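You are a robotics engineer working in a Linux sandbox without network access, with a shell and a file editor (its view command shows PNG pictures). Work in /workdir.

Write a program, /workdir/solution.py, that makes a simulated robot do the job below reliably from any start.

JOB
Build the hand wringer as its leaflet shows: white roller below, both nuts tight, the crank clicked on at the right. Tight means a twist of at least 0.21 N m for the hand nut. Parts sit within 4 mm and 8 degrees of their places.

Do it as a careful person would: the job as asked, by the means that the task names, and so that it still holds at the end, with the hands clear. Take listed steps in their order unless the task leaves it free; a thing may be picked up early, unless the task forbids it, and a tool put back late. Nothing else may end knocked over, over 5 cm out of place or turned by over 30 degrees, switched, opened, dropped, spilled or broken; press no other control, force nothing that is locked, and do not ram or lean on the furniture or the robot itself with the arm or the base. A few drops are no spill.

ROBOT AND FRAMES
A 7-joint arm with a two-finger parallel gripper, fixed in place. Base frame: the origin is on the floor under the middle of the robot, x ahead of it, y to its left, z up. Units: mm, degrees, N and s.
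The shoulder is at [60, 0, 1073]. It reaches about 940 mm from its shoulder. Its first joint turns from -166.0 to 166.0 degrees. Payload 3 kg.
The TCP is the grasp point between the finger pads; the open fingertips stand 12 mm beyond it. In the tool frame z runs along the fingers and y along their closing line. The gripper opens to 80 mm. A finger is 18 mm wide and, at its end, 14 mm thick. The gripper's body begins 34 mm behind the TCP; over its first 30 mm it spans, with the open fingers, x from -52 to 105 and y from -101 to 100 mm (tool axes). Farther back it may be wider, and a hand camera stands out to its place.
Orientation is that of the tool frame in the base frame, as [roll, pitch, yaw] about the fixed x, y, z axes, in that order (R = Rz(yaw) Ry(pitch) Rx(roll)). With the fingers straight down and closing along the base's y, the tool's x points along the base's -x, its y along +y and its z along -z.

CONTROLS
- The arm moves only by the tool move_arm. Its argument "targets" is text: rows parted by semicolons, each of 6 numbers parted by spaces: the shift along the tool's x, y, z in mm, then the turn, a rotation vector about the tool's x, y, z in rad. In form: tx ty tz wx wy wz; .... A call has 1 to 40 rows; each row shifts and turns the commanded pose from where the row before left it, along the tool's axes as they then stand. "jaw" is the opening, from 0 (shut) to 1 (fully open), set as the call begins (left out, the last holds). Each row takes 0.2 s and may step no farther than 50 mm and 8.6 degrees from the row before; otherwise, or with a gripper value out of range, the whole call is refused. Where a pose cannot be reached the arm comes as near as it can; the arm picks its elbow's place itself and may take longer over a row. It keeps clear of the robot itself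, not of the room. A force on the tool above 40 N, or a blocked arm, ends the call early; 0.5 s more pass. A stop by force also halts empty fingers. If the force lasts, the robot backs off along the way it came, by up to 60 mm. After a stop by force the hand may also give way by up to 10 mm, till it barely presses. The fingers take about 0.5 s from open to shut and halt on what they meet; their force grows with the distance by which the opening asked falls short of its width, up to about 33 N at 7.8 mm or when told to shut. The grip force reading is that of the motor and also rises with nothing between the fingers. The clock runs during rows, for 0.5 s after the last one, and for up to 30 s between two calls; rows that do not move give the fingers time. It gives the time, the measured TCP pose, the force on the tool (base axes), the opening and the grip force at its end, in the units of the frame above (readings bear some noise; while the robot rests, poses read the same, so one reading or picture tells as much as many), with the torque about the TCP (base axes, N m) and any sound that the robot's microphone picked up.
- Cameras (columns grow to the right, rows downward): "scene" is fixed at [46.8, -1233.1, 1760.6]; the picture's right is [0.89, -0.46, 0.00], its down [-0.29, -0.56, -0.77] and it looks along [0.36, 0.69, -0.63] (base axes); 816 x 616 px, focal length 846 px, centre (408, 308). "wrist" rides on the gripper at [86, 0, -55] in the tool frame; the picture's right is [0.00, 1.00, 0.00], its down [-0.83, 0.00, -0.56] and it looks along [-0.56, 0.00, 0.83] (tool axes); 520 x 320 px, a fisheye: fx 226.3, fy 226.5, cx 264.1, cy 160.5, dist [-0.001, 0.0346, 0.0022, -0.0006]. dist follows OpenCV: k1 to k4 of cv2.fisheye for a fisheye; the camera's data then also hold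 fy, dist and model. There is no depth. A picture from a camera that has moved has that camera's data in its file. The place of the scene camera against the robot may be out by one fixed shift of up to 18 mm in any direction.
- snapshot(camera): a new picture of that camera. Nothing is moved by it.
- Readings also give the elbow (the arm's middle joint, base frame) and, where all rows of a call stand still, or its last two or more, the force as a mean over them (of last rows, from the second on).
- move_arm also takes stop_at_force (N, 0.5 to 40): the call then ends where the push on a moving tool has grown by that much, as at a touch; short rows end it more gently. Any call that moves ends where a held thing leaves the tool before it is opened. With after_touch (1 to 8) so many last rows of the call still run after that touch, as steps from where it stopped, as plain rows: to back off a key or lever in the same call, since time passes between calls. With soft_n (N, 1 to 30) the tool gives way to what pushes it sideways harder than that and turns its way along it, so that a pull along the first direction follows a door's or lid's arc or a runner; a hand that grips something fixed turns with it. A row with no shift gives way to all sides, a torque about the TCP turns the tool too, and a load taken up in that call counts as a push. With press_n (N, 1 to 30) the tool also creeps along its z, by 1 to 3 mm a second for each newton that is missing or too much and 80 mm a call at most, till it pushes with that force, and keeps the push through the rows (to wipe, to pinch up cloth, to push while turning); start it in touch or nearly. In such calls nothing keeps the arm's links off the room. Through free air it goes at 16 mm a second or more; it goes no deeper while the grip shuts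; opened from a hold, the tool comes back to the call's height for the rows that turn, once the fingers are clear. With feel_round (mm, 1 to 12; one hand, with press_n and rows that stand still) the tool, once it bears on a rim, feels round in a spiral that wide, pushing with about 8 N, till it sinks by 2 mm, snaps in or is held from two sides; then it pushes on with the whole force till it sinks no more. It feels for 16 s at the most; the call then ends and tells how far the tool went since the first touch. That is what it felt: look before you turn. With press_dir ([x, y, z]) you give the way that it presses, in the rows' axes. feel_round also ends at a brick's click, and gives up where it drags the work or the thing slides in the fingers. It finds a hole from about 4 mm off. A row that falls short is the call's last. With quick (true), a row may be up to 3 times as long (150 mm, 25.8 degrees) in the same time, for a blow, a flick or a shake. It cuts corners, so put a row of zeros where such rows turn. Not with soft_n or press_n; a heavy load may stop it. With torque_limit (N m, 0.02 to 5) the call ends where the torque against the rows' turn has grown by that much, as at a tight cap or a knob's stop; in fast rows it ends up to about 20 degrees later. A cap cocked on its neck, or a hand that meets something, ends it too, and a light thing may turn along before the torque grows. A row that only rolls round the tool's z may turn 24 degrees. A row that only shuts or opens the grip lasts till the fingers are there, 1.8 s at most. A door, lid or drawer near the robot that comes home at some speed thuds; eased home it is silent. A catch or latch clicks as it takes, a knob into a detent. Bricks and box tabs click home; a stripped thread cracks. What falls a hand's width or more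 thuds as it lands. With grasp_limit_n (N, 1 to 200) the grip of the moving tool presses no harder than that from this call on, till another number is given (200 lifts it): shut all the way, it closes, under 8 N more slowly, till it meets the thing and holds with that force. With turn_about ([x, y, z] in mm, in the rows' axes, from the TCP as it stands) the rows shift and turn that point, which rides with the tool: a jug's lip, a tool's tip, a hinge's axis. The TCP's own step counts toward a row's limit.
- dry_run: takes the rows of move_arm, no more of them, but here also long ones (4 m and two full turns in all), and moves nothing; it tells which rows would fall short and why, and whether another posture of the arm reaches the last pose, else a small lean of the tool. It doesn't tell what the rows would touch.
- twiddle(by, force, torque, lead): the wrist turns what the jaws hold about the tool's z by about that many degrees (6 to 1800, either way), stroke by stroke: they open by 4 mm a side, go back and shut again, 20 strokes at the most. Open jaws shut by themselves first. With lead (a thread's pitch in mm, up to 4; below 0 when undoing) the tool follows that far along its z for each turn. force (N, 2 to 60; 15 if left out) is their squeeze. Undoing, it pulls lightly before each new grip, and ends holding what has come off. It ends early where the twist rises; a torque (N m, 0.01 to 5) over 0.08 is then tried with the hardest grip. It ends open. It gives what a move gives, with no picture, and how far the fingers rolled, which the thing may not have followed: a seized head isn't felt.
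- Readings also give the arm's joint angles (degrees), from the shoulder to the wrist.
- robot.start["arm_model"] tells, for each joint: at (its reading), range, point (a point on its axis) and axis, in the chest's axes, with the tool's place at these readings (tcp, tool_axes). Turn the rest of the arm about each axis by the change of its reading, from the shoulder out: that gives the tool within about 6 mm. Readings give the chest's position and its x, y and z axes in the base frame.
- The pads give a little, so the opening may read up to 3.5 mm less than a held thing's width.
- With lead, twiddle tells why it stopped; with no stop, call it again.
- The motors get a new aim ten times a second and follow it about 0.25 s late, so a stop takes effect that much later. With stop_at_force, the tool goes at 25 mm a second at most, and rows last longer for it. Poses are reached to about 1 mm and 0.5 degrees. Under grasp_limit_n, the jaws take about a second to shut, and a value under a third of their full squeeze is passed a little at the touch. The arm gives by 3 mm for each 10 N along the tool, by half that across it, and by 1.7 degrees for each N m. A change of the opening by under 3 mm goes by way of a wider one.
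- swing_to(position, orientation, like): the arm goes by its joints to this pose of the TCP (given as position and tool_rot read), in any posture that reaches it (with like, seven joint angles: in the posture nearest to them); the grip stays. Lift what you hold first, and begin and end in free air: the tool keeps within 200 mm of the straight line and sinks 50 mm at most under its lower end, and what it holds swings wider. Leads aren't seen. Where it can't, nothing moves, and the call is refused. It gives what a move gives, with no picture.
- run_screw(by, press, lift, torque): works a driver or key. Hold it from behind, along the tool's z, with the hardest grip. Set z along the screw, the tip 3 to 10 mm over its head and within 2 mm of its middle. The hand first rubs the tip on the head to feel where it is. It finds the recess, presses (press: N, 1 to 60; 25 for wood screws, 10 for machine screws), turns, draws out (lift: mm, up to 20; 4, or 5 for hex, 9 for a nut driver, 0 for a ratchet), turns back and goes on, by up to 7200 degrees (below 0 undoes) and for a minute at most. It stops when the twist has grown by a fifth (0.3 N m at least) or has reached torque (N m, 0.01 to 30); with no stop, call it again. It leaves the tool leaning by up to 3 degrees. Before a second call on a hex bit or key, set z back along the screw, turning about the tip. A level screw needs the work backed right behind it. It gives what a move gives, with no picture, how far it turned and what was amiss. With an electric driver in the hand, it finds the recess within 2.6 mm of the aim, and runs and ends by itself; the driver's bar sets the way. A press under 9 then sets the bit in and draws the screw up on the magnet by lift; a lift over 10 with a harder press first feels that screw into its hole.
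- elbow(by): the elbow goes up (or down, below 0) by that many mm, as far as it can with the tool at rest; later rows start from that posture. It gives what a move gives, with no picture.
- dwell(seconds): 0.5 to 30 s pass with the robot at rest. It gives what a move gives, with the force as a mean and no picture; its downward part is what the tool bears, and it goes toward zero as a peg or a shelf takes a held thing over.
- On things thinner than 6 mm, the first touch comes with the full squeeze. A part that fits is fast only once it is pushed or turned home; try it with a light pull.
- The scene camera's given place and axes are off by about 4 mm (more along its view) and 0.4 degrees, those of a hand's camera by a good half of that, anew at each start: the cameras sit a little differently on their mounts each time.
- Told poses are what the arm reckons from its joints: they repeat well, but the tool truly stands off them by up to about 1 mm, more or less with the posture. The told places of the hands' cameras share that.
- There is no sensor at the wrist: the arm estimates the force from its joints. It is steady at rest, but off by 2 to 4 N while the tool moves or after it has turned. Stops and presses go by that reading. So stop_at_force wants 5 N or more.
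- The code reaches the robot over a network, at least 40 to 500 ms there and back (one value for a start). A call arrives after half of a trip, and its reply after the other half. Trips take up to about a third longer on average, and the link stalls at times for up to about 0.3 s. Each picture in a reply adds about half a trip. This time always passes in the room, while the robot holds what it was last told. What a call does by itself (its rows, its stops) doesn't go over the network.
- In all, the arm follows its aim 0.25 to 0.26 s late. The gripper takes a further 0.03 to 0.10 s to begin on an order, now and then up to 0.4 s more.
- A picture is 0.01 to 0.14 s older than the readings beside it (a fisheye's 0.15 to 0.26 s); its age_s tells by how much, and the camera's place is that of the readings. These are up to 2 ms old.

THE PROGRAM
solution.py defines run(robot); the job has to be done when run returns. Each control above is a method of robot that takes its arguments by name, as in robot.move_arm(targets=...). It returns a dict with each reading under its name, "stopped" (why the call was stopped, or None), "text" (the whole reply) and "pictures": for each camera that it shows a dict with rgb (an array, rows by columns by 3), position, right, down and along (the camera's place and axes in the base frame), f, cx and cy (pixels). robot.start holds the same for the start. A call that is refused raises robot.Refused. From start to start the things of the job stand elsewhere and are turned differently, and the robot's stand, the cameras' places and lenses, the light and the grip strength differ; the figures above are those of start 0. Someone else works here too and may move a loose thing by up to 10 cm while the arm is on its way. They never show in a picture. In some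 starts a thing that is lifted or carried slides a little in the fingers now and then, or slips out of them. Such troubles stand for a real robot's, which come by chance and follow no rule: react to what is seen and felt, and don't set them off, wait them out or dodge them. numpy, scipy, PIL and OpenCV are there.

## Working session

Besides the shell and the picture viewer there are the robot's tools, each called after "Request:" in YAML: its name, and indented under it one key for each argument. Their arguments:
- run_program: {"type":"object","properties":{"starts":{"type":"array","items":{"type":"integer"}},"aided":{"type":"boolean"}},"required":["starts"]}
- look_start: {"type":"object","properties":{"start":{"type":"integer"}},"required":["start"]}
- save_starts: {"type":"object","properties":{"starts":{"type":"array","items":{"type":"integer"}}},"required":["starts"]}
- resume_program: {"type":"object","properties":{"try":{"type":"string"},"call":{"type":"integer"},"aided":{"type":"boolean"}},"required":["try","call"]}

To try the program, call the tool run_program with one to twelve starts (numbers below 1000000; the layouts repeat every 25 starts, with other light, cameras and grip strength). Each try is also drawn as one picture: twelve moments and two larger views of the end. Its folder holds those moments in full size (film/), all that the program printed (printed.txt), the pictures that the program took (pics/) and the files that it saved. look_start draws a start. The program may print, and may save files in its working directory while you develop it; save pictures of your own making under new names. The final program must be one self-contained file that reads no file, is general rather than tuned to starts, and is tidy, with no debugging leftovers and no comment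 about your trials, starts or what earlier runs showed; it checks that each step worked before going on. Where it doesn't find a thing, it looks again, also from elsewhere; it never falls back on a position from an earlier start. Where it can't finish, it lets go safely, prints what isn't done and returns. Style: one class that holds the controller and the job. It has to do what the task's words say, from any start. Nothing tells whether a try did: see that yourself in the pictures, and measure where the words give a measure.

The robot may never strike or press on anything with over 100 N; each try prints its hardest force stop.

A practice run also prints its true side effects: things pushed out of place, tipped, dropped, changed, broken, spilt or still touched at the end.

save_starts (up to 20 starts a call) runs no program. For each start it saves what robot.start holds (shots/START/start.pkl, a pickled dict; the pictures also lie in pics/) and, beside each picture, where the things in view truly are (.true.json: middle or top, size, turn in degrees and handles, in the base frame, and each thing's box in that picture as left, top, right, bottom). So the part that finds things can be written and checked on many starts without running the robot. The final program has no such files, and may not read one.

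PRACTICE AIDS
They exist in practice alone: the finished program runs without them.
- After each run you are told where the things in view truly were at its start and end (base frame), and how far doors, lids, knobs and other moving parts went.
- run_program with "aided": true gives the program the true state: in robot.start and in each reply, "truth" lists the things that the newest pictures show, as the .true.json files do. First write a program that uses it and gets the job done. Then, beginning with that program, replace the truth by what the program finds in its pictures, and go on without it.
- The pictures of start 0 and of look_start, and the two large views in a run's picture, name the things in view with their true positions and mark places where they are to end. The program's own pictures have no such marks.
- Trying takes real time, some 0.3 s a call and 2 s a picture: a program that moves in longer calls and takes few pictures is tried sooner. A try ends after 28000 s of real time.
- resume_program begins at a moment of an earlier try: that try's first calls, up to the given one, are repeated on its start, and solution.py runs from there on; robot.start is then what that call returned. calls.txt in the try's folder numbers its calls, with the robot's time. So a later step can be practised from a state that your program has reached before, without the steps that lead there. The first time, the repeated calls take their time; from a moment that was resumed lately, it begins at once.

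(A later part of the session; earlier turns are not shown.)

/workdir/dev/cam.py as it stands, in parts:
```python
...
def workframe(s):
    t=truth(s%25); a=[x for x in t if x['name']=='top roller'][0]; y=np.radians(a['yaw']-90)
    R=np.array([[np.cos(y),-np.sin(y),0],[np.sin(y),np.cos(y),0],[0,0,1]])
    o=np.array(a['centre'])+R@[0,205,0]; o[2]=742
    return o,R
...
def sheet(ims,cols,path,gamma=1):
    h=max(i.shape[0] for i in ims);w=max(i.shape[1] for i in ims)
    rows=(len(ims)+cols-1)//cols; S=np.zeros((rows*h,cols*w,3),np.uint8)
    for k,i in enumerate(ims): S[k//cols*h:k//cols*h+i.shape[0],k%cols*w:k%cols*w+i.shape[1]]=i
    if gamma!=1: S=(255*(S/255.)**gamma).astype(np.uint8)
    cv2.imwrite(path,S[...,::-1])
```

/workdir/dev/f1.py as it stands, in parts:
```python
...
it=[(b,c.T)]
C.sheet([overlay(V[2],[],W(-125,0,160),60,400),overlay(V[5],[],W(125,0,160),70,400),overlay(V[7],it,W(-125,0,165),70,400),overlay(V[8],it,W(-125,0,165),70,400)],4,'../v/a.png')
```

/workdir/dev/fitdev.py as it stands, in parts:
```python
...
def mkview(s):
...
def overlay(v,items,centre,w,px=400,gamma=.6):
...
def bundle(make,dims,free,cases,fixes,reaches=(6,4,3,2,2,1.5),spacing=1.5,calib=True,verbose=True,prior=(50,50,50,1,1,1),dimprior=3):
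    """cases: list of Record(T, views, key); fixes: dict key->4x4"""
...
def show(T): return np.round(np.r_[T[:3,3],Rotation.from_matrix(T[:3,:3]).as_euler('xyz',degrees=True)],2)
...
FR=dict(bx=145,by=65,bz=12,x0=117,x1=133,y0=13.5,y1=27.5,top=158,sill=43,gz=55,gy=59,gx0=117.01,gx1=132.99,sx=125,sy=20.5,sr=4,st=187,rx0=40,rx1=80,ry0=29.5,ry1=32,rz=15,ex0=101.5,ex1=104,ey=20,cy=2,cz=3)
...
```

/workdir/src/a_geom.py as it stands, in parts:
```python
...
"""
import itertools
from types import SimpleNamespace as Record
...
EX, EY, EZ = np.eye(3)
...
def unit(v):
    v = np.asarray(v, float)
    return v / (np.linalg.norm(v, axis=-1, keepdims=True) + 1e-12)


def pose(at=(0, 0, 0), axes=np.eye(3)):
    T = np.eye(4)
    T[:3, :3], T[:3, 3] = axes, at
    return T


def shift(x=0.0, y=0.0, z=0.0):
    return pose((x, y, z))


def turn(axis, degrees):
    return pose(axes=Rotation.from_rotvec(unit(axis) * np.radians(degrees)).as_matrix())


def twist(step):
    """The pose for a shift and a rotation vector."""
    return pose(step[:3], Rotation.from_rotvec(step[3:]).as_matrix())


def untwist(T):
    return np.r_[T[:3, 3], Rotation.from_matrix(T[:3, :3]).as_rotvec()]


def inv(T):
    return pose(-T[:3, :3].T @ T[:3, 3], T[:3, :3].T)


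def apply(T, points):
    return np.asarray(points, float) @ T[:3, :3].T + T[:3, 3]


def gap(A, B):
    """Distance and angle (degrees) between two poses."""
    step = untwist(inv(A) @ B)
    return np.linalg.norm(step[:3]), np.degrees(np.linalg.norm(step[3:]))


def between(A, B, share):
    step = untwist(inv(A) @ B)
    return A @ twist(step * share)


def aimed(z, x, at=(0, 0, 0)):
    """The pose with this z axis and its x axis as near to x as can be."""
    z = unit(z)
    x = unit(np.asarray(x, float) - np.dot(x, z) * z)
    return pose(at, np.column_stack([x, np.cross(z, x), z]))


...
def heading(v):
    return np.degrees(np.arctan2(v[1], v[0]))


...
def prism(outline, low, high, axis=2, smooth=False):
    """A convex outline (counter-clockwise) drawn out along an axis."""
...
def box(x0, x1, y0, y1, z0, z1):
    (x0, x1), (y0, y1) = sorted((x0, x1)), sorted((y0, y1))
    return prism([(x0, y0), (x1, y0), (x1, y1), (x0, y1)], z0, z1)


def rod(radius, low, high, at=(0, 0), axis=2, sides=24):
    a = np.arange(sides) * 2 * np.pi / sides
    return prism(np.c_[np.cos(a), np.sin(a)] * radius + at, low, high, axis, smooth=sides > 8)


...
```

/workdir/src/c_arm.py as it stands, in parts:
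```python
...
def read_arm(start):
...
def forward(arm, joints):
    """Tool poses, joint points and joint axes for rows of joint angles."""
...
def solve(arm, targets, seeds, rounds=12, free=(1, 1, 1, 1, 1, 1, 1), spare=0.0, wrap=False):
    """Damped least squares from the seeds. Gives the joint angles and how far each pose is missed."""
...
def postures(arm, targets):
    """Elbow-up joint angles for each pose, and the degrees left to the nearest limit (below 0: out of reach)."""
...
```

```bash
cd /workdir && cat >> src/c_arm.py <<'EOF'


# ---------------------------------------------------------------- clearance

def crate(x0, x1, y0, y1, z0, z1):
    """A box as 3 x 5 numbers: its axes, its middle and its half sizes."""
    low, high = np.array([x0, y0, z0], float), np.array([x1, y1, z1], float)
    return np.c_[np.eye(3), (low + high) / 2, np.abs(high - low) / 2]


def moved(T, crates):
    """Crates carried along by one pose or by each of several."""
    T, crates = np.asarray(T)[..., None, :, :], np.asarray(crates)
    out = T[..., :3, :3] @ crates
    out[..., 3] += T[..., :3, 3]
    out[..., 4] = crates[..., 4]
    return out


def round_crates(radius, low, high, at=(0, 0)):
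    """Three crates that make up a six-sided bar along z."""
    bar = [crate(-radius * 0.577, radius * 0.577, -radius, radius, low, high)]
    return [moved(shift(*at) @ turn(EZ, a), bar)[0] for a in (0, 60, 120)]


def separation(movers, fixed, most=30.0):
    """For each set of moving crates, the least distance to the fixed ones (by separating axes)."""
    result = np.full(len(movers), most)
    local = np.einsum("nkmi,mij->nkmj", movers[:, :, None, :, 3] - fixed[:, :, 3], fixed[:, :, :3])
    apart = np.linalg.norm(np.maximum(np.abs(local) - fixed[:, :, 4], 0), axis=-1)
    n, k, m = np.nonzero(apart < np.linalg.norm(movers[..., 4], axis=-1)[..., None] + most)
    a, b = movers[n, k], fixed[m]
    for by_edges in (False, True):
        A, B = a[:, :, :3].transpose(0, 2, 1), b[:, :, :3].transpose(0, 2, 1)
        axes = np.cross(A[:, :, None], B[:, None]).reshape(-1, 9, 3) if by_edges else np.concatenate([A, B], 1)
        axes = unit(axes + 1e-9)
        spans = np.abs(axes @ a[:, :, :3]) @ a[:, :, 4:] + np.abs(axes @ b[:, :, :3]) @ b[:, :, 4:]
        widest = (np.abs(axes @ (a - b)[:, :, 3:4]) - spans)[..., 0].max(1)
        best = np.maximum(widest, best) if by_edges else widest
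        close = best < most
        a, b, n, best = a[close], b[close], n[close], best[close]
    np.minimum.at(result, n, best)
    return result


def hand_crates(opening):
    half = opening / 2
    fingers = [crate(-wide, wide, side * (half + inner), side * (half + outer), low, high) for side in (1, -1)
               for wide, inner, outer, low, high in ((9, 0, 14.5, 0, 12), (9.5, 0, 18, -8, 0),
                                                     (10.5, 3, 23, -20, -8), (11, 3, 27, -36, -20))]
    return np.array(fingers + [
        crate(-21, 21, -101, 101, -50, -34), crate(-27, 27, -102, 102, -70, -50), crate(-32, 32, -104, 104, -100, -70),
        crate(-53, -28, -22, 22, -89, -44), crate(74, 111, -14, 14, -84, -46), crate(30, 80, -6, 6, -95, -62),
        crate(-46, 46, -92, 100, -155, -100), crate(-48, 48, -48, 48, -260, -155)])


def forearm_crates(points, axes):
    """The forearm and the wrist housing, from the joints' points and axes."""
    T = np.tile(np.eye(4), (len(points), 1, 1))
    T[:, :3] = np.stack([np.cross(axes[:, 5], axes[:, 4]), axes[:, 5], axes[:, 4], points[:, 5]], -1)
    return moved(T, [crate(-55, 55, -125, 56, -330, 54)])
EOF
cat > src/b_parts.py <<'EOF'
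from c_arm import *  # BUILD

POST_X, STUD_Y, POST_TOP, STUD_TOP, SILL, DECK = 125.0, 20.5, 158.0, 187.0, 44.0, 12.0
BOARD_THICK = 12.0
FRAME_CRATES = np.array([crate(-145, 145, -65, 65, 0, DECK)] + [c for s in (1, -1) for c in (
    crate(s * 117, s * 133, -28, 28, DECK, SILL), crate(s * 121, s * 129, s * 16.5, s * 24.5, POST_TOP, STUD_TOP),
    *(crate(s * 117, s * 133, g * y0, g * y1, DECK, top) for g in (1, -1)
      for y0, y1, top in ((13, 28, POST_TOP), (28, 43, 56), (43, 59, 35))))])
EOF
cat > src/e_motion.py <<'EOF'
from d_vision import *  # BUILD


class Trouble(Exception):
    """A step did not go as planned."""


class Wringer:
    """The controller and the job."""

    def __init__(self, robot):
        self.robot = robot
        self.arm = read_arm(robot.start)
        self.note(robot.start)
        self.told_mount = inv(self.tool) @ camera_pose(robot.start["pictures"]["wrist"])
        self.mount = self.told_mount.copy()
        self.jaw = 80.0
        self.frame = self.board = self.held = None
        self.loose, self.built = [], {}

    # ------------------------------------------------------------ moving

    def note(self, reply):
        self.reply = reply
        self.tool = pose(reply["position"], Rotation.from_euler("xyz", reply["tool_rot"], degrees=True).as_matrix())
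        self.joints, self.force = np.array(reply["joint angles"]), np.array(reply["contact_force"])
        self.width = reply["width"]
        return reply["stopped"]

    def move(self, *targets, speed=150.0, rest=0, opening=None, **options):
        """Straight lines through the poses, then rows of rest. Gives the reason for a stop, if any."""
        rows, here = [], self.tool
        for target in targets:
            distance, degrees = gap(here, target)
            count = int(max(distance / (0.2 * speed), degrees / 7.5)) + 1
            path = [between(here, target, k / count) for k in range(count + 1)]
            rows += [untwist(inv(a) @ b) for a, b in zip(path, path[1:])]
            here = target
        rows += [np.zeros(6)] * rest
        if opening is not None:
            self.jaw = opening
            options["jaw"] = float(np.clip(opening / 80, 0, 1))
        for first in range(0, len(rows), 40):
            text = "; ".join(" ".join(f"{value:.5f}" for value in row) for row in rows[first:first + 40])
            if self.note(self.robot.move_arm(targets=text, **options)):
                break
        return self.reply["stopped"]

    def obstacles(self, without=()):
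        things = [part for part in self.loose + list(self.built.values()) if not any(part is w for w in without)]
        column = moved(pose(self.arm.points[1]), [crate(-100, 100, -100, 100, -400, 100)])
        return np.concatenate([column, moved(self.board, ROOM_CRATES), moved(self.frame, FRAME_CRATES)]
                              + [moved(part.pose, part.kind.crates) for part in things])

    def clearance(self, tools, opening, load=None, without=(), joints=None):
        """Room round the hand at each tool pose. load is what it holds, as crates in the tool frame."""
        own = hand_crates(opening) if load is None else np.concatenate([hand_crates(opening), load])
        movers = moved(np.reshape(tools, (-1, 4, 4)), own)
        if joints is not None:
            movers = np.concatenate([movers, forearm_crates(*forward(self.arm, joints)[1:])], 1)
        fixed = self.obstacles(without)
        return np.concatenate([separation(movers[k:k + 100], fixed) for k in range(0, len(movers), 100)])

    def load(self):
        return moved(self.held.in_hand, self.held.kind.crates) if self.held else None

    def route(self, goal):
        """Postures that lead to the goal posture, no higher than it takes to pass clear of everything."""
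        ends = np.array([self.joints, goal])
        tools = forward(self.arm, ends)[0]
        best = None
        for height in self.board[2, 3] + np.array([-100, 90, 130, 180, 230, 270, 310, 350, 400]):
            raised = tools.copy()
            raised[:, 2, 3] = np.maximum(tools[:, 2, 3], height)
            middle = solve(self.arm, raised, ends, 25, free=(1, 1, 0, 1, 1, 1, 1), spare=4)[0]
            stops = [ends[0], *middle[tools[:, 2, 3] < height - 5], ends[1]]
            path = np.concatenate([np.linspace(a, b, int(np.abs((b - a) * [1, 1, 1, 1, .4, .4, .3]).max() / 1.5) + 3)
                                   for a, b in zip(stops, stops[1:])])
            along = forward(self.arm, path)[0]
            room = self.clearance(along, self.width, self.load(), joints=path)
            away = np.linalg.norm(along[:, None, :3, 3] - tools[:, :3, 3], axis=2)
            spare = (room - np.minimum(22, (room[[0, -1]] - 3 + 0.06 * away).min(1))).min()
            if best is None or spare > best[0] + 0.5:
                best = spare, stops[1:], room.min() - min(room[0], room[-1], 4)
            if spare >= 0:
                return stops[1:]
        if best[2] < -1:
            raise Trouble("there is no clear way for the arm")
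        return best[1]

    def travel(self, target, goal=None):
        """Goes through free air to a pose, arriving in the elbow-up posture or in the one given."""
        if goal is None:
            (goal,), (room,) = postures(self.arm, target)
            if room < 0:
                raise Trouble("a pose is out of reach")
        stops = self.route(goal)
        for stop in stops:
            start = self.joints
            legs = int(np.abs((stop - start) * [1, 1, 1, 1, .5, .5, .2]).max() / 50) + 1
            for k in range(1, legs + 1):
                joints = start + (stop - start) * k / legs
                self.swing(target if stop is stops[-1] and k == legs else forward(self.arm, joints)[0][0], joints)

    def swing(self, target, joints):
        angles = Rotation.from_matrix(target[:3, :3]).as_euler("xyz", degrees=True)
        try:
            stopped = self.note(self.robot.swing_to(position=target[:3, 3].tolist(), orientation=angles.tolist(),
                                                    like=joints.tolist()))
        except self.robot.Refused:
            stopped = self.move(target)
        if stopped or gap(self.tool, target)[0] > 12:
            raise Trouble(f"the arm did not get there ({stopped})")

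    # ------------------------------------------------------------ looking

    def look(self):
        """A picture of the hand camera, once the arm has come to rest."""
        time.sleep(0.35)
        picture = self.robot.snapshot(camera="wrist")["pictures"]["wrist"]
        self.tool = camera_pose(picture) @ inv(self.told_mount)
        return hand_view(picture, self.tool, self.mount, self.width)

    def look_at(self, point, distance, facing=None, unlike=None, lean=0.0):
        """Takes a picture of a point from that far. facing is the wanted heading of the view, unlike one to avoid;
        lean tips the camera toward looking straight down."""
        outward = unit((point - self.arm.points[1]) * [1, 1, 0])
        spot = apply(self.mount, distance * unit([0, -0.1, 1]))
        tools, cost = [], []
        for yaw, tilt, pitch in itertools.product(range(0, 360, 15), (0, -12, 12, 24, 36), {lean, lean / 2, 0.0}):
            T = turn(np.cross(outward, EZ), tilt) @ turn(EZ, yaw) @ aimed(-EZ, -EX) @ turn(EY, pitch)
            tools.append(pose(point - apply(T, spot)) @ T)
            off = lambda other: abs((yaw - other + 180) % 360 - 180)
            cost.append(abs(tilt) + abs(pitch - lean) + (0 if facing is None else off(facing))
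                        + (0 if unlike is None else 2 * max(0, 80 - off(unlike))))
        tools, cost = np.array(tools), np.array(cost)
        joints, room = postures(self.arm, tools)
        good = np.flatnonzero(room > 4)
        if len(good):
            good = good[self.clearance(tools[good], self.width, self.load(), joints=joints[good]) > 18]
        if not len(good):
            if distance > 500:
                raise Trouble("a place cannot be looked at")
            return self.look_at(point, distance + 50, facing, unlike, lean)
        cost += 0.08 * np.abs(joints - self.joints).max(1) + np.maximum(0, 20 - room)
        best = good[cost[good].argmin()]
        self.travel(tools[best], joints[best])
        return self.look()
EOF
cat >> src/b_parts.py <<'EOF'
ROOM_CRATES = np.array([
    crate(-1500, 1500, -210, 700, -100, -BOARD_THICK), crate(-440, 440, -165, 165, -BOARD_THICK, 0),
    *moved(shift(0, 195, -BOARD_THICK) @ turn(EX, -22), [crate(-290, 300, 0, 100, 0, 300)]),
    *(crate(x - 7, x + 7, y - 12, y + 12, 0, 23) for x in (-POST_X, POST_X) for y in (-45, -120))])
EOF
cat > src/d_vision.py <<'EOF'
from b_parts import *  # BUILD


def camera_pose(picture):
    return twist(untwist(pose(picture["position"], np.column_stack([picture[k] for k in ("right", "down", "along")]))))


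def hand_view(picture, tool, mount, width):
    return Record(pic=picture, tool=tool, eye=tool @ mount, width=width)
EOF
sed -i 's/^import itertools$/import itertools\nimport time/' src/a_geom.py
cat > build.py <<'EOF'
import sys,glob,re
order=['a_geom','c_arm','b_parts','d_vision','e_motion']+[f[4:-3] for f in sorted(glob.glob('src/[f-z]_*.py'))]
t=''.join(''.join(l for l in open(f'src/{n}.py') if '# BUILD' not in l) for n in order)
if len(sys.argv)==1: t=''.join(l for l in t.splitlines(True) if '# DEV' not in l)
for f in sys.argv[1:]: t+='\n\n'+open(f).read()
t=re.sub(r'\n{4,}','\n\n\n',t)
open('solution.py','w').write(t); compile(t,'solution.py','exec')
EOF
cat > dev/e2.py <<'EOF'
import pickle
np.set_printoptions(suppress=True,linewidth=200,precision=2)
def run(robot):
    w = Wringer(robot); things = robot.start['truth']; shots = []
    a = [t for t in things if t['name'] == 'top roller'][0]
    w.frame = pose(np.r_[a['centre'][:2], 742]) @ turn(EZ, a['yaw'] - 90) @ shift(0, 205); w.board = w.frame @ shift(0, -85)
    for t in things:
        if 'wringer' in t['name']: continue
        s = np.array(t['size']) / 2; h = (t['foot_top_z'][1] - t['foot_top_z'][0]) / 2
        if 'roller' in t['name']: s = np.array([20, s[2], 20])
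        w.loose.append(Record(t=t, pose=pose(t['centre']) @ turn(EZ, t['yaw']), kind=Record(crates=[crate(-s[0], s[0], -s[1], s[1], -h, h)])))
    def keep(name, v, thing=None):
        shots.append(dict(name=name, pic=v.pic, p=v.tool[:3, 3], R=v.tool[:3, :3], width=v.width, thing=thing))
        print(name, w.reply['time_s'], w.joints); return v
    W = lambda *p: apply(w.frame, p); h = heading(w.frame[:3, 1])
    try:
        keep('cal', w.look_at(W(0, 0, 60), 330, h, lean=20))
        keep('cal', w.look_at(W(-125, 0, 150), 175, h + 75))
        keep('cal', w.look_at(W(-125, 0, 150), 175, h - 75))
        keep('cal', w.look_at(W(125, 0, 150), 175, h - 75, lean=24))
        keep('cal', w.look_at(W(125, 0, 150), 175, h + 75))
        for x, y, dh in ((330, -80, 30), (400, -100, -40), (0, -170, 0), (-300, -180, 40), (-400, -120, -30), (-340, 30, 0)):
            keep('survey', w.look_at(W(x, y, 10), 270, h + dh, lean=24))
        seen = set()
        for p in sorted(w.loose, key=lambda p: (inv(w.frame) @ p.pose)[0, 3]):
            t = p.t; key = (t['name'], t['tilt'] // 15)
            if key in seen or 'roller' in t['name']: continue
            seen.add(key); d = 170 if t['size'][0] > 60 else 140
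            v = keep(t['name'], w.look_at(p.pose[:3, 3], d), t)
            keep(t['name'], w.look_at(p.pose[:3, 3], d, unlike=heading(-v.tool[:3, 0]), lean=-30), t)
        w.look_at(W(125, 0, 150), 175, h + 90)
        print(w.reply['text'])
        T = w.tool
        for d in ([0, 0, 10], [3, 0, 0], [0, 1, 0], [-.5, 0, 0], [0, 0, -20]):
            T = T @ shift(*d)
            for k in range(3):
                w.move(T, speed=50); e = untwist(inv(T) @ w.tool); print(d, k, e[:3], np.degrees(e[3:]), w.force)
        T = w.tool
        for k in range(3):
            w.move(rest=3); e = untwist(inv(T) @ w.tool); print('rest', e[:3], np.degrees(e[3:]), w.force)
    finally:
        pickle.dump(dict(shots=shots, truth=things, start=robot.start), open('shots.pkl', 'wb'))
EOF
python3 build.py dev/e2.py
```

```text
(no output)
```

Request:
run_program:
  starts: [6,9,15]
  aided: true

```text
start 6: the program ran to its end; ended at 173 s after 98 calls; force stops 0; side effects: none; picture: runs/006_start6/film.png
truly, at the start (base frame, mm): drain pan middle [613.0, -649.0, 752.0], turned 50.0 degrees; bearing block middle [550.0, -500.0, 762.0], turned 34.0 degrees; bearing block middle [605.0, -420.0, 762.0], turned -106.0 degrees; bearing block middle [548.0, -313.0, 756.0], turned 11.0 degrees; bearing block middle [547.0, -407.0, 762.0], turned 117.0 degrees; pressure pad middle [674.0, -451.0, 755.0], turned -168.0 degrees; buffer middle [468.0, -308.0, 740.0], turned 13.0 degrees; pressure pad middle [608.0, -318.0, 749.0], turned -180.0 degrees; buffer middle [474.0, -521.0, 752.0], turned 55.0 degrees; drive roller middle [257.0, -454.0, 765.0], turned -90.0 degrees; top roller middle [270.0, -379.0, 765.0], turned -90.0 degrees; top beam middle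 [-148.0, -476.0, 749.0], turned -68.0 degrees; hand nut middle [91.0, -574.0, 750.0], turned -85.0 degrees; hand nut middle [22.0, -552.0, 750.0], turned 128.0 degrees; crank middle [16.0, -406.0, 771.0], turned -95.0 degrees; wringer board middle [270.0, -499.0, 747.0], turned 180.0 degrees
truly, at the end (base frame, mm): drain pan middle [613.0, -649.0, 752.0], turned 50.0 degrees; bearing block middle [550.0, -500.0, 762.0], turned 34.0 degrees; bearing block middle [605.0, -420.0, 762.0], turned -106.0 degrees; bearing block middle [548.0, -313.0, 756.0], turned 11.0 degrees; bearing block middle [547.0, -407.0, 762.0], turned 117.0 degrees; pressure pad middle [674.0, -451.0, 755.0], turned -168.0 degrees; buffer middle [468.0, -308.0, 740.0], turned 13.0 degrees; pressure pad middle [608.0, -318.0, 749.0], turned -180.0 degrees; buffer middle [474.0, -521.0, 752.0], turned 55.0 degrees; drive roller middle [257.0, -454.0, 765.0], turned -90.0 degrees; top roller middle [270.0, -379.0, 765.0], turned -90.0 degrees; top beam middle [-148.0, -476.0, 749.0], turned -68.0 degrees; hand nut middle [91.0, -574.0, 750.0], turned -85.0 degrees; hand nut middle [22.0, -552.0, 750.0], turned 128.0 degrees; crank middle [16.0, -406.0, 771.0], turned -95.0 degrees; wringer frame middle [270.0, -584.0, 835.0], turned 180.0 degrees
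d 73.0 [ -28.2   31.7    0.7  118.4   78.1   13.3 -102.4]
bearing block 76.9 [-36.7  44.    0.   89.6   0.2  46.1 -36.8]
bearing block 81.6 [ -44.5   59.1    0.    60.8   20.9   82.8 -141.5]
bearing block 87.8 [-31.1  27.4   0.2 120.9   0.1  31.8 -91.1]
bearing block 92.1 [ -33.4   44.9    1.4   86.3   -2.    78.8 -181.1]
buffer 97.8 [ -50.6   37.8    0.3  102.8   -0.2   39.4 -125.1]
buffer 108.1 [-48.6  34.8  -3.1 112.6 -63.8  18.7  98.3]
buffer 114.2 [-39.2  21.8   0.1 134.9   0.1  23.5  95.8]
buffer 120.2 [-44.4  22.3  -0.6 138.7 -63.1   1.5  62.6]
hand nut 127.3 [-87.   17.4   0.1 146.3   0.   -7.7   3. ]
hand nut 132.7 [ -94.4   30.2   -0.3  117.    44.8   45.2 -130.3]
crank 136.0 [-91.4   0.5  -4.2 154.9  -0.3  24.6 -95.4]
crank 140.3 [ -95.6   20.2    0.9  123.9   -3.1   65.7 -182.8]
top beam 143.3 [-113.1   17.4   -0.6  134.3    1.1   28.4 -189.7]
top beam 146.6 [-123.5   25.2   -1.8  122.    38.1   51.3 -139.3]
time_s: 150.1
position: [146.9, -582.9, 991.4]
tool_rot: [179.9, 0.0, 179.8]
contact_force: [0.0, 1.2, 0.5]
ft_torque: [-0.32, 0.14, 0.01]
width: 80.0
grip_force: 0.2
joint angles: [-82.9, 11.9, 1.4, 115.3, -0.3, 52.9, -81.2]
elbow: [80.0, -145.0, 1365.1]
chest position: [-0.1, 0.1, 1073.0]
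chest axes: [[1.0, 0.0002, 0.0], [-0.0002, 1.0, 0.0], [0.0, 0.0, 1.0]]
[0, 0, 10] 0 [-0.25 -0.56 -0.  ] [ 0.06 -0.07  0.05] [-0.2  0.2 -0.5]
[0, 0, 10] 1 [ 0.45  0.34 -0.1 ] [ 0.06 -0.07  0.05] [-0.4 -0.3 -1. ]
[0, 0, 10] 2 [-0.05 -0.46 -0.1 ] [ 0.06 -0.07  0.05] [-0.2 -0.6 -1.6]
[3, 0, 0] 0 [0.05 0.63 0.09] [-0.14  0.13 -0.35] [ 0.8  1.4 -1.1]
[3, 0, 0] 1 [ 0.14 -0.97 -0.51] [-0.14  0.13  0.25] [ 0.5  0.3 -0.5]
[3, 0, 0] 2 [0.05 0.63 0.19] [ 0.26 -0.17 -0.35] [-0.1  0.1  1. ]
[0, 1, 0] 0 [-0.15 -0.67  0.19] [-0.14  0.13  0.15] [-0.8 -0.6  0. ]
[0, 1, 0] 1 [-0.65  0.53  0.2 ] [-0.14  0.13  0.15] [-0.7 -0.8  0.1]
[0, 1, 0] 2 [ 1.05  0.43 -0.71] [ 0.16 -0.17 -0.35] [-0.1  0.4  1. ]
[-0.5, 0, 0] 0 [-0.25 -0.06 -0.2 ] [ 0.16 -0.17  0.15] [0.7 1.2 0.5]
[-0.5, 0, 0] 1 [-0.15 -0.26 -0.2 ] [-0.14  0.13  0.15] [0.  1.8 1.6]
[-0.5, 0, 0] 2 [ 0.05 -0.27  1.09] [-0.14  0.13  0.15] [1.2 1.2 0.6]
[0, 0, -20] 0 [ 0.1   0.39 -0.4 ] [ 0.16 -0.17 -0.35] [ 1.3  0.3 -0.1]
[0, 0, -20] 1 [ 0.11  0.59 -0.2 ] [-0.24  0.23  0.15] [0.4 0.8 0.7]
[0, 0, -20] 2 [-0.3  -0.41 -0.11] [ 0.26 -0.17  0.15] [ 0.7  1.2 -0.1]
rest [ 0.   0.2 -0. ] [-0.1 -0.  -0. ] [ 0.6  1.1 -0.6]
rest [ 0.   0.2 -0. ] [-0.1 -0.  -0. ] [ 0.8  1.3 -0.6]
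rest [ 0.   0.2 -0. ] [-0.1 -0.  -0. ] [ 0.8  1.4 -0.6]

start 9: the program ran to its end; ended at 156 s after 98 calls; force stops 0; side effects: none; picture: runs/006_start9/film.png
truly, at the start (base frame, mm): drain pan middle [763.0, -28.0, 752.0], turned -135.0 degrees; bearing block middle [651.0, 83.0, 762.0], turned 128.0 degrees; bearing block middle [590.0, 31.0, 762.0], turned 142.0 degrees; bearing block middle [750.0, 58.0, 762.0], turned -152.0 degrees; bearing block middle [619.0, 200.0, 762.0], turned -104.0 degrees; pressure pad middle [832.0, 120.0, 750.0], turned 152.0 degrees; buffer middle [454.0, 91.0, 740.0], turned -142.0 degrees; pressure pad middle [869.0, -25.0, 748.0], turned 173.0 degrees; buffer middle [746.0, 166.0, 752.0], turned -161.0 degrees; drive roller middle [432.0, -139.0, 765.0], turned -45.0 degrees; top roller middle [388.0, -77.0, 765.0], turned -45.0 degrees; top beam middle [224.0, -439.0, 749.0], turned -47.0 degrees; hand nut middle [403.0, -349.0, 750.0], turned -155.0 degrees; hand nut middle [358.0, -465.0, 750.0], turned -50.0 degrees; crank middle [276.0, -302.0, 771.0], turned -164.0 degrees; wringer frame middle [533.0, -222.0, 835.0], turned -135.0 degrees
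truly, at the end (base frame, mm): drain pan middle [763.0, -28.0, 752.0], turned -135.0 degrees; bearing block middle [651.0, 83.0, 762.0], turned 128.0 degrees; bearing block middle [590.0, 31.0, 762.0], turned 142.0 degrees; bearing block middle [750.0, 58.0, 762.0], turned -152.0 degrees; bearing block middle [619.0, 200.0, 762.0], turned -104.0 degrees; pressure pad middle [832.0, 120.0, 750.0], turned 152.0 degrees; buffer middle [454.0, 91.0, 740.0], turned -142.0 degrees; pressure pad middle [869.0, -25.0, 748.0], turned 173.0 degrees; buffer middle [680.0, 200.0, 752.0], turned -158.0 degrees; drive roller middle [432.0, -139.0, 765.0], turned -45.0 degrees; top roller middle [388.0, -77.0, 765.0], turned -45.0 degrees; top beam middle [224.0, -439.0, 749.0], turned -47.0 degrees; hand nut middle [403.0, -349.0, 750.0], turned -155.0 degrees; hand nut middle [358.0, -465.0, 750.0], turned -50.0 degrees; crank middle [276.0, -302.0, 771.0], turned -164.0 degrees; wringer frame middle [533.0, -222.0, 835.0], turned -135.0 degrees
54.5 [ 17.4  39.6   0.4 112.7  30.7  -3.  -28.2]
pressure pad 62.4 [  -2.5   67.     2.7   49.2   -2.6   63.8 -150.4]
pressure pad 70.8 [ -3.1  53.5   0.5  84.7 -27.8  13.8  37.4]
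bearing block 73.4 [ 19.   30.6   0.1 113.9  -0.3  35.1  19.3]
bearing block 78.5 [  12.9   28.     0.9  119.6   52.4   37.1 -120.7]
drain pan 81.7 [ -2.7  42.7   0.9  89.3  -0.6  48.1 -76.9]
drain pan 87.3 [ -0.6  34.3  -2.6 112.2 -61.9  13.6  86.1]
buffer 91.6 [ 10.7  11.9   0.1 152.8  -0.3  15.1  56. ]
buffer 101.3 [  13.7   22.1    2.3  130.2   -9.1   57.3 -186.7]
hand nut 109.7 [-44.7   9.5  -2.  161.   -2.3 -14.5 -89.1]
hand nut 115.8 [ -54.7   26.     0.8  122.3   28.1   55.1 -149.9]
crank 118.7 [ -51.5   -5.    -2.5  162.    -1.1   23.  -113. ]
crank 124.8 [ -44.9    5.2   -3.5  145.7  -14.    47.  -186.1]
top beam 129.4 [ -67.5   11.1   -1.9  144.4    0.8   24.6 -175. ]
top beam 132.4 [ -78.1   15.9   -3.3  137.8   49.7   41.9 -138.3]
time_s: 135.5
position: [446.3, -307.8, 992.2]
tool_rot: [179.8, 0.0, -135.0]
contact_force: [-3.4, -1.9, -2.8]
ft_torque: [0.1, -0.65, -0.17]
width: 80.0
grip_force: 0.0
joint angles: [-48.5, -3.2, 9.9, 134.8, 0.8, 48.5, -84.2]
elbow: [112.9, -37.9, 1393.0]
chest position: [-0.0, 0.1, 1072.9]
chest axes: [[1.0, 0.0002, 0.0], [-0.0002, 1.0, 0.0], [0.0, 0.0, 1.0]]
[0, 0, 10] 0 [-0.5  -0.17  0.11] [ 0.01 -0.13  0.04] [-2.7 -0.5 -0.9]
[0, 0, 10] 1 [0.21 0.68 0.01] [0.4  0.27 0.04] [-3.5 -0.1 -2.1]
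[0, 0, 10] 2 [-0.5   0.11  0.11] [ 0.01 -0.13  0.04] [-3.8  0.7 -1.4]
[3, 0, 0] 0 [ 0.89 -0.17 -0.29] [ 0.01 -0.13  0.04] [-3.5  0.2 -1.7]
[3, 0, 0] 1 [-0.95 -0.45  0.01] [-0.4   0.27  0.04] [-3.1  0.4 -2.1]
[3, 0, 0] 2 [ 0.6   0.4  -0.09] [ 0.11 -0.13  0.04] [-2.5 -0.5 -2. ]
[0, 1, 0] 0 [-0.25  0.11 -0.09] [ 0.01 -0.13  0.04] [-2.5 -0.4 -1.9]
[0, 1, 0] 1 [-0.25  0.11 -0.09] [ 0.01 -0.13  0.04] [-2.9 -0.3 -2.2]
[0, 1, 0] 2 [ 0.74 -0.32  0.41] [ 0.01  0.37 -0.26] [-3.1 -0.5 -2.3]
[-0.5, 0, 0] 0 [-0.31 -0.18 -0.09] [ 0.11 -0.23  0.14] [-2.6 -1.5 -2.1]
[-0.5, 0, 0] 1 [-0.24 -0.11 -0.09] [ 0.   -0.13 -0.26] [-2.9 -1.6 -1.9]
[-0.5, 0, 0] 2 [0.4  0.25 0.11] [-0.3   0.27  0.24] [-3.3 -1.4 -2.1]
[0, 0, -20] 0 [-0.48  0.04 -0.29] [ 0.2  -0.13 -0.26] [-2.8 -0.3 -2.7]
[0, 0, -20] 1 [ 0.16 -0.6   0.01] [ 0.11 -0.13  0.24] [-3.2 -1.2 -2.5]
[0, 0, -20] 2 [ 0.09  1.03 -0.09] [-0.19  0.27 -0.26] [-2.5 -0.8 -2.2]
rest [-0.  -0.   0.1] [-0.1 -0.  -0. ] [-2.5 -0.9 -1.8]
rest [0. 0. 0.] [-0.1 -0.  -0. ] [-2.4 -0.8 -1.8]
rest [0. 0. 0.] [-0.1 -0.  -0. ] [-2.3 -0.8 -1.9]

start 15: the program ran to its end; ended at 136 s after 93 calls; force stops 0; side effects: none; picture: runs/006_start15/film.png
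truly, at the start (base frame, mm): drain pan middle [452.0, 480.0, 752.0], turned -45.0 degrees; bearing block middle [221.0, 482.0, 750.0], turned 60.0 degrees; bearing block middle [305.0, 569.0, 742.0], turned 66.0 degrees; bearing block middle [349.0, 205.0, 762.0], turned -93.0 degrees; bearing block middle [549.0, 515.0, 750.0], turned -130.0 degrees; pressure pad middle [382.0, 420.0, 755.0], turned -147.0 degrees; buffer middle [416.0, 282.0, 752.0], turned -27.0 degrees; pressure pad middle [162.0, 427.0, 742.0], turned -23.0 degrees; buffer middle [329.0, 515.0, 752.0], turned 152.0 degrees; drive roller middle [564.0, 149.0, 765.0], turned 45.0 degrees; top roller middle [501.0, 105.0, 765.0], turned 45.0 degrees; top beam middle [808.0, -150.0, 749.0], turned -41.0 degrees; hand nut middle [851.0, 130.0, 750.0], turned -29.0 degrees; hand nut middle [857.0, 3.0, 750.0], turned -38.0 degrees; crank middle [800.0, 41.0, 771.0], turned -95.0 degrees; wringer board middle [586.0, 190.0, 747.0], turned -45.0 degrees
truly, at the end (base frame, mm): drain pan middle [452.0, 480.0, 752.0], turned -45.0 degrees; bearing block middle [221.0, 482.0, 750.0], turned 60.0 degrees; bearing block middle [305.0, 569.0, 742.0], turned 66.0 degrees; bearing block middle [349.0, 205.0, 762.0], turned -93.0 degrees; bearing block middle [549.0, 515.0, 750.0], turned -130.0 degrees; pressure pad middle [382.0, 420.0, 755.0], turned -147.0 degrees; buffer middle [416.0, 282.0, 752.0], turned -27.0 degrees; pressure pad middle [162.0, 427.0, 742.0], turned -23.0 degrees; buffer middle [329.0, 515.0, 752.0], turned 152.0 degrees; drive roller middle [564.0, 149.0, 765.0], turned 45.0 degrees; top roller middle [501.0, 105.0, 765.0], turned 45.0 degrees; top beam middle [808.0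, -150.0, 749.0], turned -41.0 degrees; hand nut middle [851.0, 130.0, 750.0], turned -29.0 degrees; hand nut middle [857.0, 3.0, 750.0], turned -38.0 degrees; crank middle [800.0, 41.0, 771.0], turned -95.0 degrees; wringer frame middle [646.0, 250.0, 835.0], turned -45.0 degrees
    0.9  101.5   35.5   54.3 -131.5]
bearing block 57.2 [  72.5   19.5    0.9  136.6   -1.    24.  -105.8]
bearing block 60.8 [  71.1   33.7    3.8  107.7  -10.5   68.1 -188.7]
buffer 63.1 [  63.9   26.2   -1.   123.9    0.6   30.1 -162.3]
buffer 66.0 [  52.4   28.2    3.8  121.1   51.6   36.4 -123.2]
pressure pad 68.7 [  53.7   19.6   -0.9  135.2    0.5   25.1 -172.8]
pressure pad 73.4 [  41.2   23.6    3.6  127.7   48.4   39.9 -131.3]
drain pan 76.2 [  47.7   29.5    3.1  112.8   -2.4   37.8 -173. ]
drain pan 81.5 [ 59.1  26.7  -3.8 137.5  16.3 -14.1  -5.6]
hand nut 91.0 [ 9.5 64.6 -0.5 46.9  0.5 68.6 -5.7]
hand nut 97.0 [  -0.4   69.6    5.    47.2   28.2   65.3 -101.2]
crank 100.3 [  3.4  47.9   0.1  76.7   0.1  55.3 -86.7]
crank 106.9 [  6.3  40.   -1.6  95.3 -13.8  32.9  45.9]
top beam 110.0 [-9.9 55.5 -2.6 66.2  2.6 58.5 62.2]
top beam 115.5 [-12.   42.    0.8 100.3  50.3  16.1 -72.7]
time_s: 118.2
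position: [733.0, 163.2, 991.8]
tool_rot: [179.8, -0.2, -44.7]
contact_force: [-0.5, -2.0, 2.8]
ft_torque: [0.17, -0.07, -0.32]
width: 79.9
grip_force: 0.0
joint angles: [11.9, 29.5, 2.2, 88.6, -1.5, 61.9, -120.7]
elbow: [282.0, 49.9, 1306.9]
chest position: [-0.2, 0.1, 1072.8]
chest axes: [[1.0, 0.0002, 0.0001], [-0.0002, 1.0, 0.0], [-0.0001, 0.0, 1.0]]
[0, 0, 10] 0 [-0.48 -0.14 -0.25] [ 0.06 -0.3  -0.05] [-0.7 -1.5  1.2]
[0, 0, 10] 1 [ 0.51  0.14 -0.34] [ 0.06 -0.3  -0.05] [-1.5 -1.   1.3]
[0, 0, 10] 2 [-0.62 -0.   -0.35] [-0.14  0.2  -0.05] [-1.6 -1.3  1.8]
[3, 0, 0] 0 [-0.17  0.2   0.87] [-0.14  0.2  -0.05] [-0.4 -1.7  1.6]
[3, 0, 0] 1 [ 0.27  0.21 -0.73] [ 0.56 -0.1  -0.05] [-1.  -1.5  1.8]
[3, 0, 0] 2 [-0.66 -0.29  0.27] [-0.44  0.1  -0.05] [-1.3 -1.9  2.4]
[0, 1, 0] 0 [0.62 0.12 0.18] [ 0.26 -0.2   0.45] [-0.3 -2.2  2.8]
[0, 1, 0] 1 [ 0.13  0.06 -0.92] [ 0.06  0.3  -0.05] [ 0.  -1.3  2.7]
[0, 1, 0] 2 [ 0.12 -0.09  0.38] [-0.24 -0.4  -0.05] [-0.8 -1.3  2.1]
[-0.5, 0, 0] 0 [-0.44 -0.02  0.17] [ 0.06  0.3  -0.05] [-0.5 -2.2  1.8]
[-0.5, 0, 0] 1 [0.62 0.05 0.38] [ 0.26 -0.2  -0.05] [ 0.1 -2.1  1.9]
[-0.5, 0, 0] 2 [-0.08 -0.23 -0.43] [-0.44  0.1  -0.05] [ 0.  -2.   1.1]
[0, 0, -20] 0 [-0.05  0.18  0.07] [ 0.36 -0.1  -0.05] [-1.6 -2.1  0.6]
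[0, 0, -20] 1 [-0.41  0.25  0.17] [-0.14  0.1   0.05] [-1.5 -1.4  0.6]
[0, 0, -20] 2 [ 0.09 -0.24 -0.33] [-0.04  0.1   0.05] [-0.9 -1.5  1.3]
rest [-0.07 -0.07  0.1 ] [ 0.   0.  -0.1] [-0.6 -1.7  1.5]
rest [-0.07 -0.07 -0.  ] [ 0.   0.  -0.1] [-0.7 -1.6  1.7]
rest [-0.07 -0.07 -0.  ] [ 0.   0.  -0.1] [-1.  -1.5  1.8]
```

```bash
cd /workdir/dev && cat >> fitdev.py <<'EOF'
FR.update(y0=13,y1=28,sill=44,gz=56,gy=59,cy=2,cz=5,st=185.5,ry0=29.5,ry1=31.5,rz=15,ex0=101.5,ex1=103.5)
def loadrun(path,n):
    import os
    D=pickle.load(open(path+'/shots.pkl','rb')); V=[mkview(s) for s in D['shots']]
    for v,s in zip(V,D['shots']): v.name=s['name']; v.thing=s.get('thing')
    o,R=C.workframe(n)
    if os.path.exists(f'/workdir/v/cal_{os.path.basename(path)}.pkl'): T,f=pickle.load(open(f'/workdir/v/cal_{os.path.basename(path)}.pkl','rb'))
    else:
        c=Record(T=pose(o,R),views=[v for v in V if v.name=='cal'],key=0,prior=(5,5,5,.002,.002,.1)); fx={0:np.eye(4)}
        bundle(mkframe,dict(FR),[],[c],fx,spacing=3,reaches=(10,8,6,4,3,2,1.5)); T,f=c.T,fx[0]
        print(n,show(T),o,show(f)); pickle.dump((T,f),open(f'/workdir/v/cal_{os.path.basename(path)}.pkl','wb'))
    for v in V: v.eye=v.told@f
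    return V,T,f
EOF
cat > f2.py <<'EOF'
from fitdev import *
ims=[]
for n in (6,9,15):
    V,T,f=loadrun(f'../runs/006_start{n}',n)
    for v in V:
        if v.thing and (v.name in('pressure pad','crank') or (n==6 and v.name in('buffer','hand nut')) or (v.name=='bearing block' and v.thing['tilt']>80)):
            im=overlay(v,[],np.array(v.thing['centre']),100 if v.name=='crank' else 56,300,.5); cv2.putText(im,'%d t%d'%(n,v.thing['tilt']),(5,20),0,.6,(255,255,0)); ims.append((v.name,im))
ims.sort(key=lambda a:a[0]); print(len(ims))
C.sheet([i for _,i in ims][:25],5,'../v/a.png')
EOF
python3 f2.py
```

```text
n 5506 wrms 0.206 
6 [ 270.99 -584.48  742.79    0.05    0.05 -179.96] [ 270. -584.  742.] [ 0.43 -0.2  -0.87 -0.02 -0.09 -0.03]
n 5496 wrms 0.214 
9 [ 533.19 -222.73  740.91    0.03   -0.06 -135.  ] [ 532.96 -221.96  742.  ] [ 0.47  2.66 -1.09 -0.13 -0.08 -0.06]
n 5406 wrms 0.213 
15 [645.76 248.92 742.34  -0.08   0.   -44.98] [645.96 249.96 742.  ] [ 1.53  2.46 -0.51 -0.01  0.23 -0.28]
26
```

View /workdir/v/a.png

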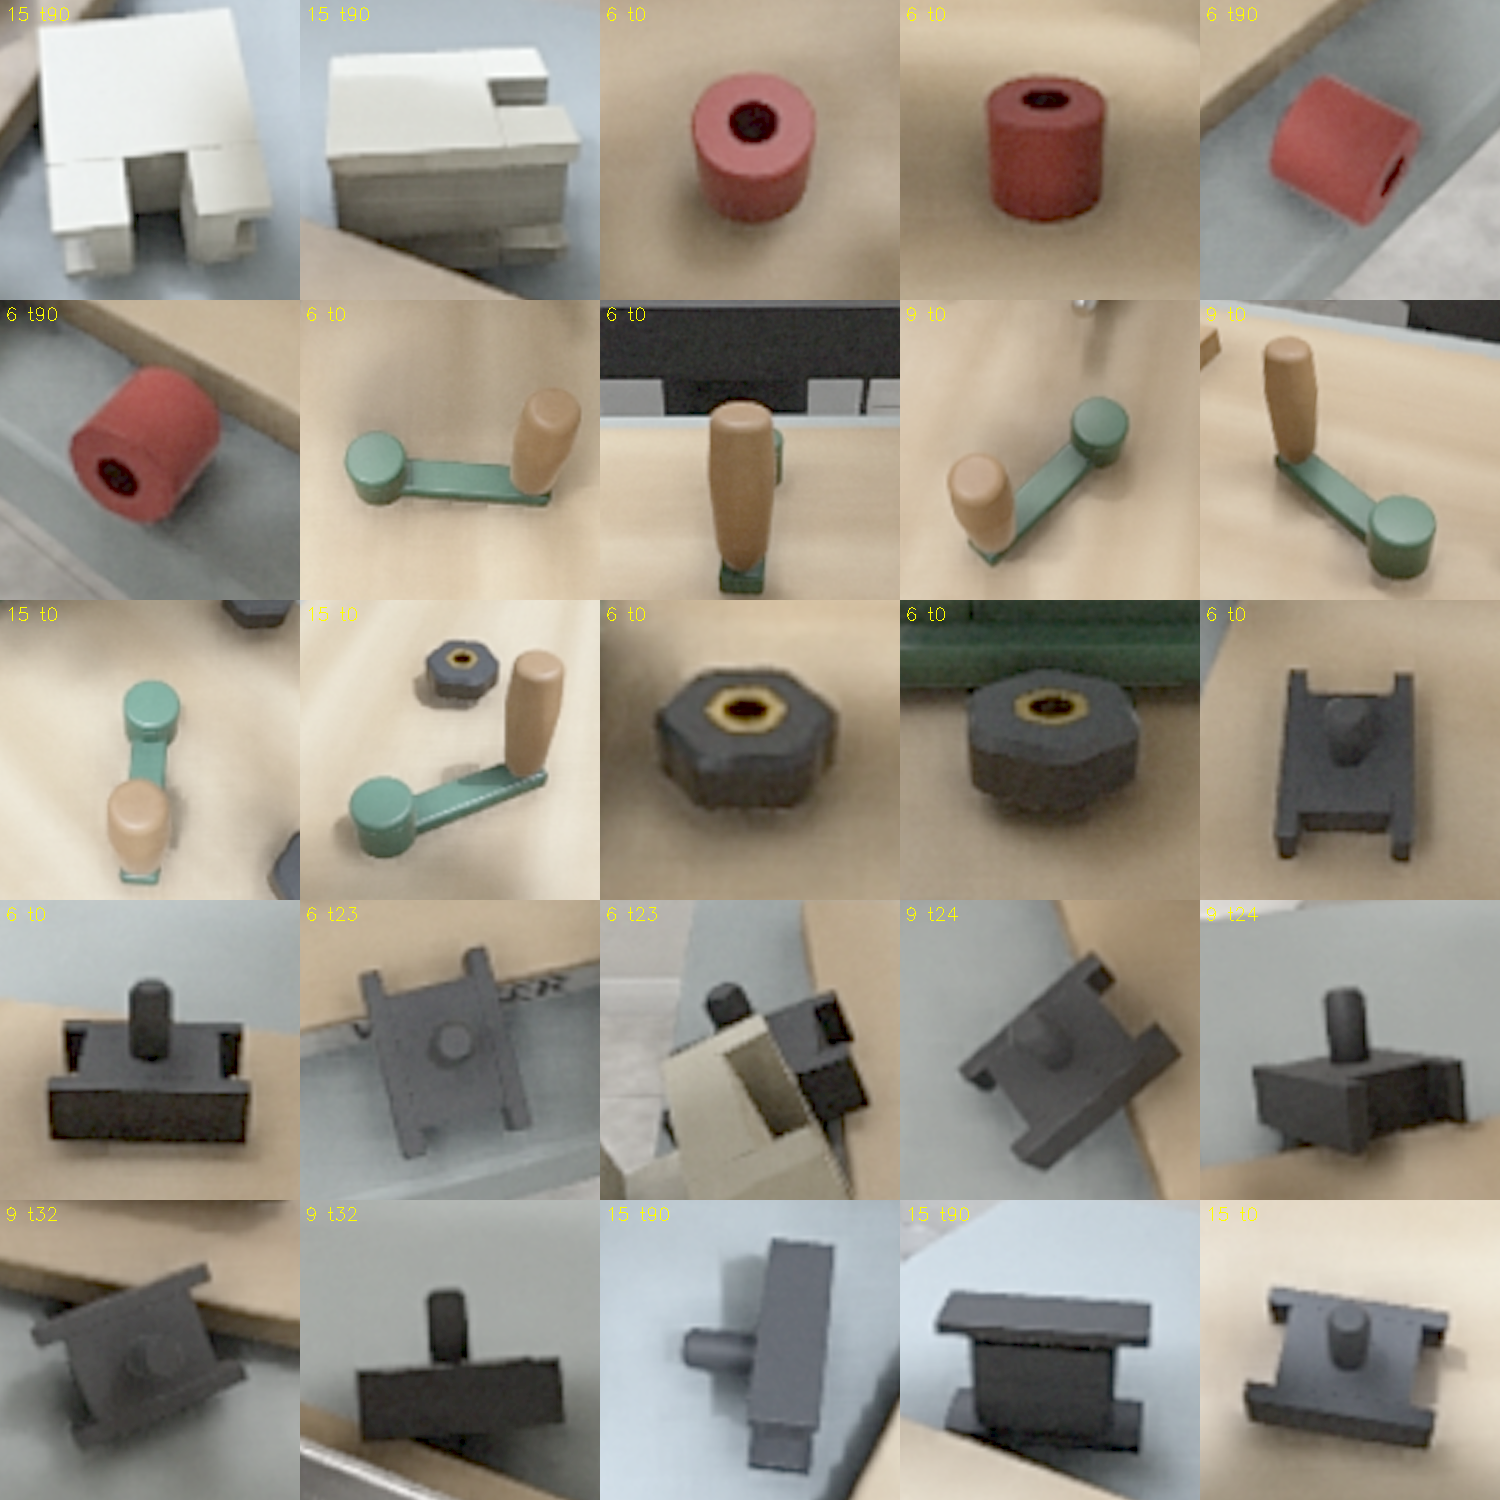

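```bash
cd /workdir/dev && cat > f3.py <<'EOF'
from fitdev import *
runs={n:loadrun(f'../runs/006_start{n}',n) for n in (6,9,15)}
fx={n:r[2] for n,r in runs.items()}
def block(d):
    P=[box(-d.gx,d.gx,-d.cy,d.cy,0,d.sz)]
    for s in(1,-1):
        P+=[box(s*d.gx,s*d.fx,-d.fy,d.fy,0,d.sz),box(-d.gx,d.gx,s*d.sy,s*d.cy,d.sz,d.h)]+[box(s*d.gx,s*d.fx,g*d.sy,g*d.fy,d.sz,d.h) for g in(1,-1)]
    return P,[]
def pad(d): return [box(-d.gx,d.gx,-d.cy,d.cy,0,d.t),rod(d.r,d.t,d.h)]+[box(s*d.gx,s*d.fx,-d.fy,d.fy,0,d.t) for s in(1,-1)],[]
def buf(d): return [rod(d.r,0,d.h,sides=32)],[rod(d.b,0,d.h)]
def nut(d):
    a=np.radians(np.arange(6)*60+d.a)
    return [prism(np.c_[np.cos(a),np.sin(a)]*d.r,d.c,d.h),rod(d.cr,0,d.c)],[rod(d.b,0,d.h),rod(d.b2,d.h-.01,d.h)]
def crank(d): return [rod(d.r,0,d.h,sides=32),box(0,d.l,-d.w,d.w,d.a0,d.a1),rod(d.r1,d.a1,20,(d.x,0)),rod(d.r2,20,48,(d.x,0)),rod(d.r3,48,d.top,(d.x,0))],[]
def pan(d): return [box(-d.x,d.x,-d.y,d.y,0,d.b)]+[box(-d.x,d.x,s*d.y,s*(d.y-d.t),d.b,d.h) for s in(1,-1)]+[box(s*d.x,s*(d.x-d.t),d.t-d.y,d.y-d.t,d.b,d.h) for s in(1,-1)],[]
def beam(d): return [box(-d.x,d.x,-d.y,d.y,0,d.h)],[rod(d.r,0,d.h,(s*d.hx,s*d.hy)) for s in(1,-1)]
M={'bearing block':(block,dict(gx=8.6,fx=12.5,fy=18,cy=12.4,sy=5.5,sz=29.5,h=40.5),0),
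'pressure pad':(pad,dict(gx=8.6,fx=12.5,fy=18,cy=12.4,t=12,r=4,h=26),0),
'buffer':(buf,dict(r=11,h=20,b=4.5),0),
'hand nut':(nut,dict(r=16.5,c=6,h=17,cr=9,b=4,b2=7,a=0),0),
'crank':(crank,dict(r=11,h=18,l=62,w=7,a0=.01,a1=6,r1=7.5,r2=9,r3=8,x=56,top=58),-27),
'drain pan':(pan,dict(x=100,y=28,h=20,t=2,b=2),0),
'top beam':(beam,dict(x=145,y=29,h=14,r=5.5,hx=125,hy=20.5),0)}
ims=[]
for name,(mk,d,ox) in M.items():
    cases=[]
    for n,(V,T,f) in runs.items():
        vs=[v for v in V if v.name==name]
        for a,b in zip(vs[::2],vs[1::2]):
            t=a.thing
            if t['tilt']==0 and not(n==9 and name=='buffer'):
                off=T[:3,3]-C.workframe(n)[0]
                cases.append(Record(T=pose(np.r_[t['centre'][:2],t['foot_top_z'][0]]+off)@turn(EZ,t['yaw'])@shift(ox),views=[a,b],key=n,prior=(3,3,.3,.002,.002,.1)))
    print(name,len(cases),end=' ')
    bundle(mk,d,[],cases,fx,reaches=(4,3),calib=False,verbose=False)
    b=bundle(mk,d,list(d),cases,fx,reaches=(4,3,3,2,2,1.5),spacing=.7,calib=False)
    for v in cases[0].views: ims.append(overlay(v,[(b,cases[0].T)],np.array(v.thing['centre']),max(v.thing['size'])*1.5 if v.thing['size'][0]<100 else v.thing['size'][0]*1.2,320,.5))
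C.sheet(ims,5,'../v/a.png')
EOF
python3 f3.py
```

```text
bearing block 3 n 4587 wrms 0.206 gx=8.62(0.07) fx=12.36(0.06) fy=18.10(0.06) cy=12.60(0.09) sy=5.60(0.07) sz=27.33(0.23) h=39.39(0.17)
pressure pad 2 n 1869 wrms 0.189 gx=8.55(0.14) fx=12.64(0.08) fy=18.06(0.10) cy=12.63(0.14) t=11.09(0.22) r=4.08(0.11) h=24.22(0.34)
buffer 2 n 980 wrms 0.190 r=10.94(0.07) h=19.47(0.25) b=4.66(0.12)
hand nut 3 n 2242 wrms 0.216 r=16.42(0.16) c=2.83(0.47) h=16.11(0.22) cr=9.00(3.00) b=4.24(0.12) b2=6.41(0.14) a=-0.96(2.29)
crank 3 n 4103 wrms 0.213 r=11.18(0.10) h=17.53(0.37) l=63.40(0.25) w=6.57(0.11) a0=-0.82(0.34) a1=6.44(0.30) r1=7.65(0.22) r2=8.96(0.09) r3=7.12(0.13) x=55.93(0.17) top=56.31(0.24)
drain pan 3 n 13048 wrms 0.220 x=99.18(0.08) y=27.26(0.04) h=18.14(0.13) t=1.54(0.06) b=2.10(0.15)
top beam 3 n 8057 wrms 0.149 x=144.92(0.15) y=28.87(0.04) h=13.93(0.08) r=4.95(0.10) hx=124.87(0.17) hy=20.64(0.15)
```

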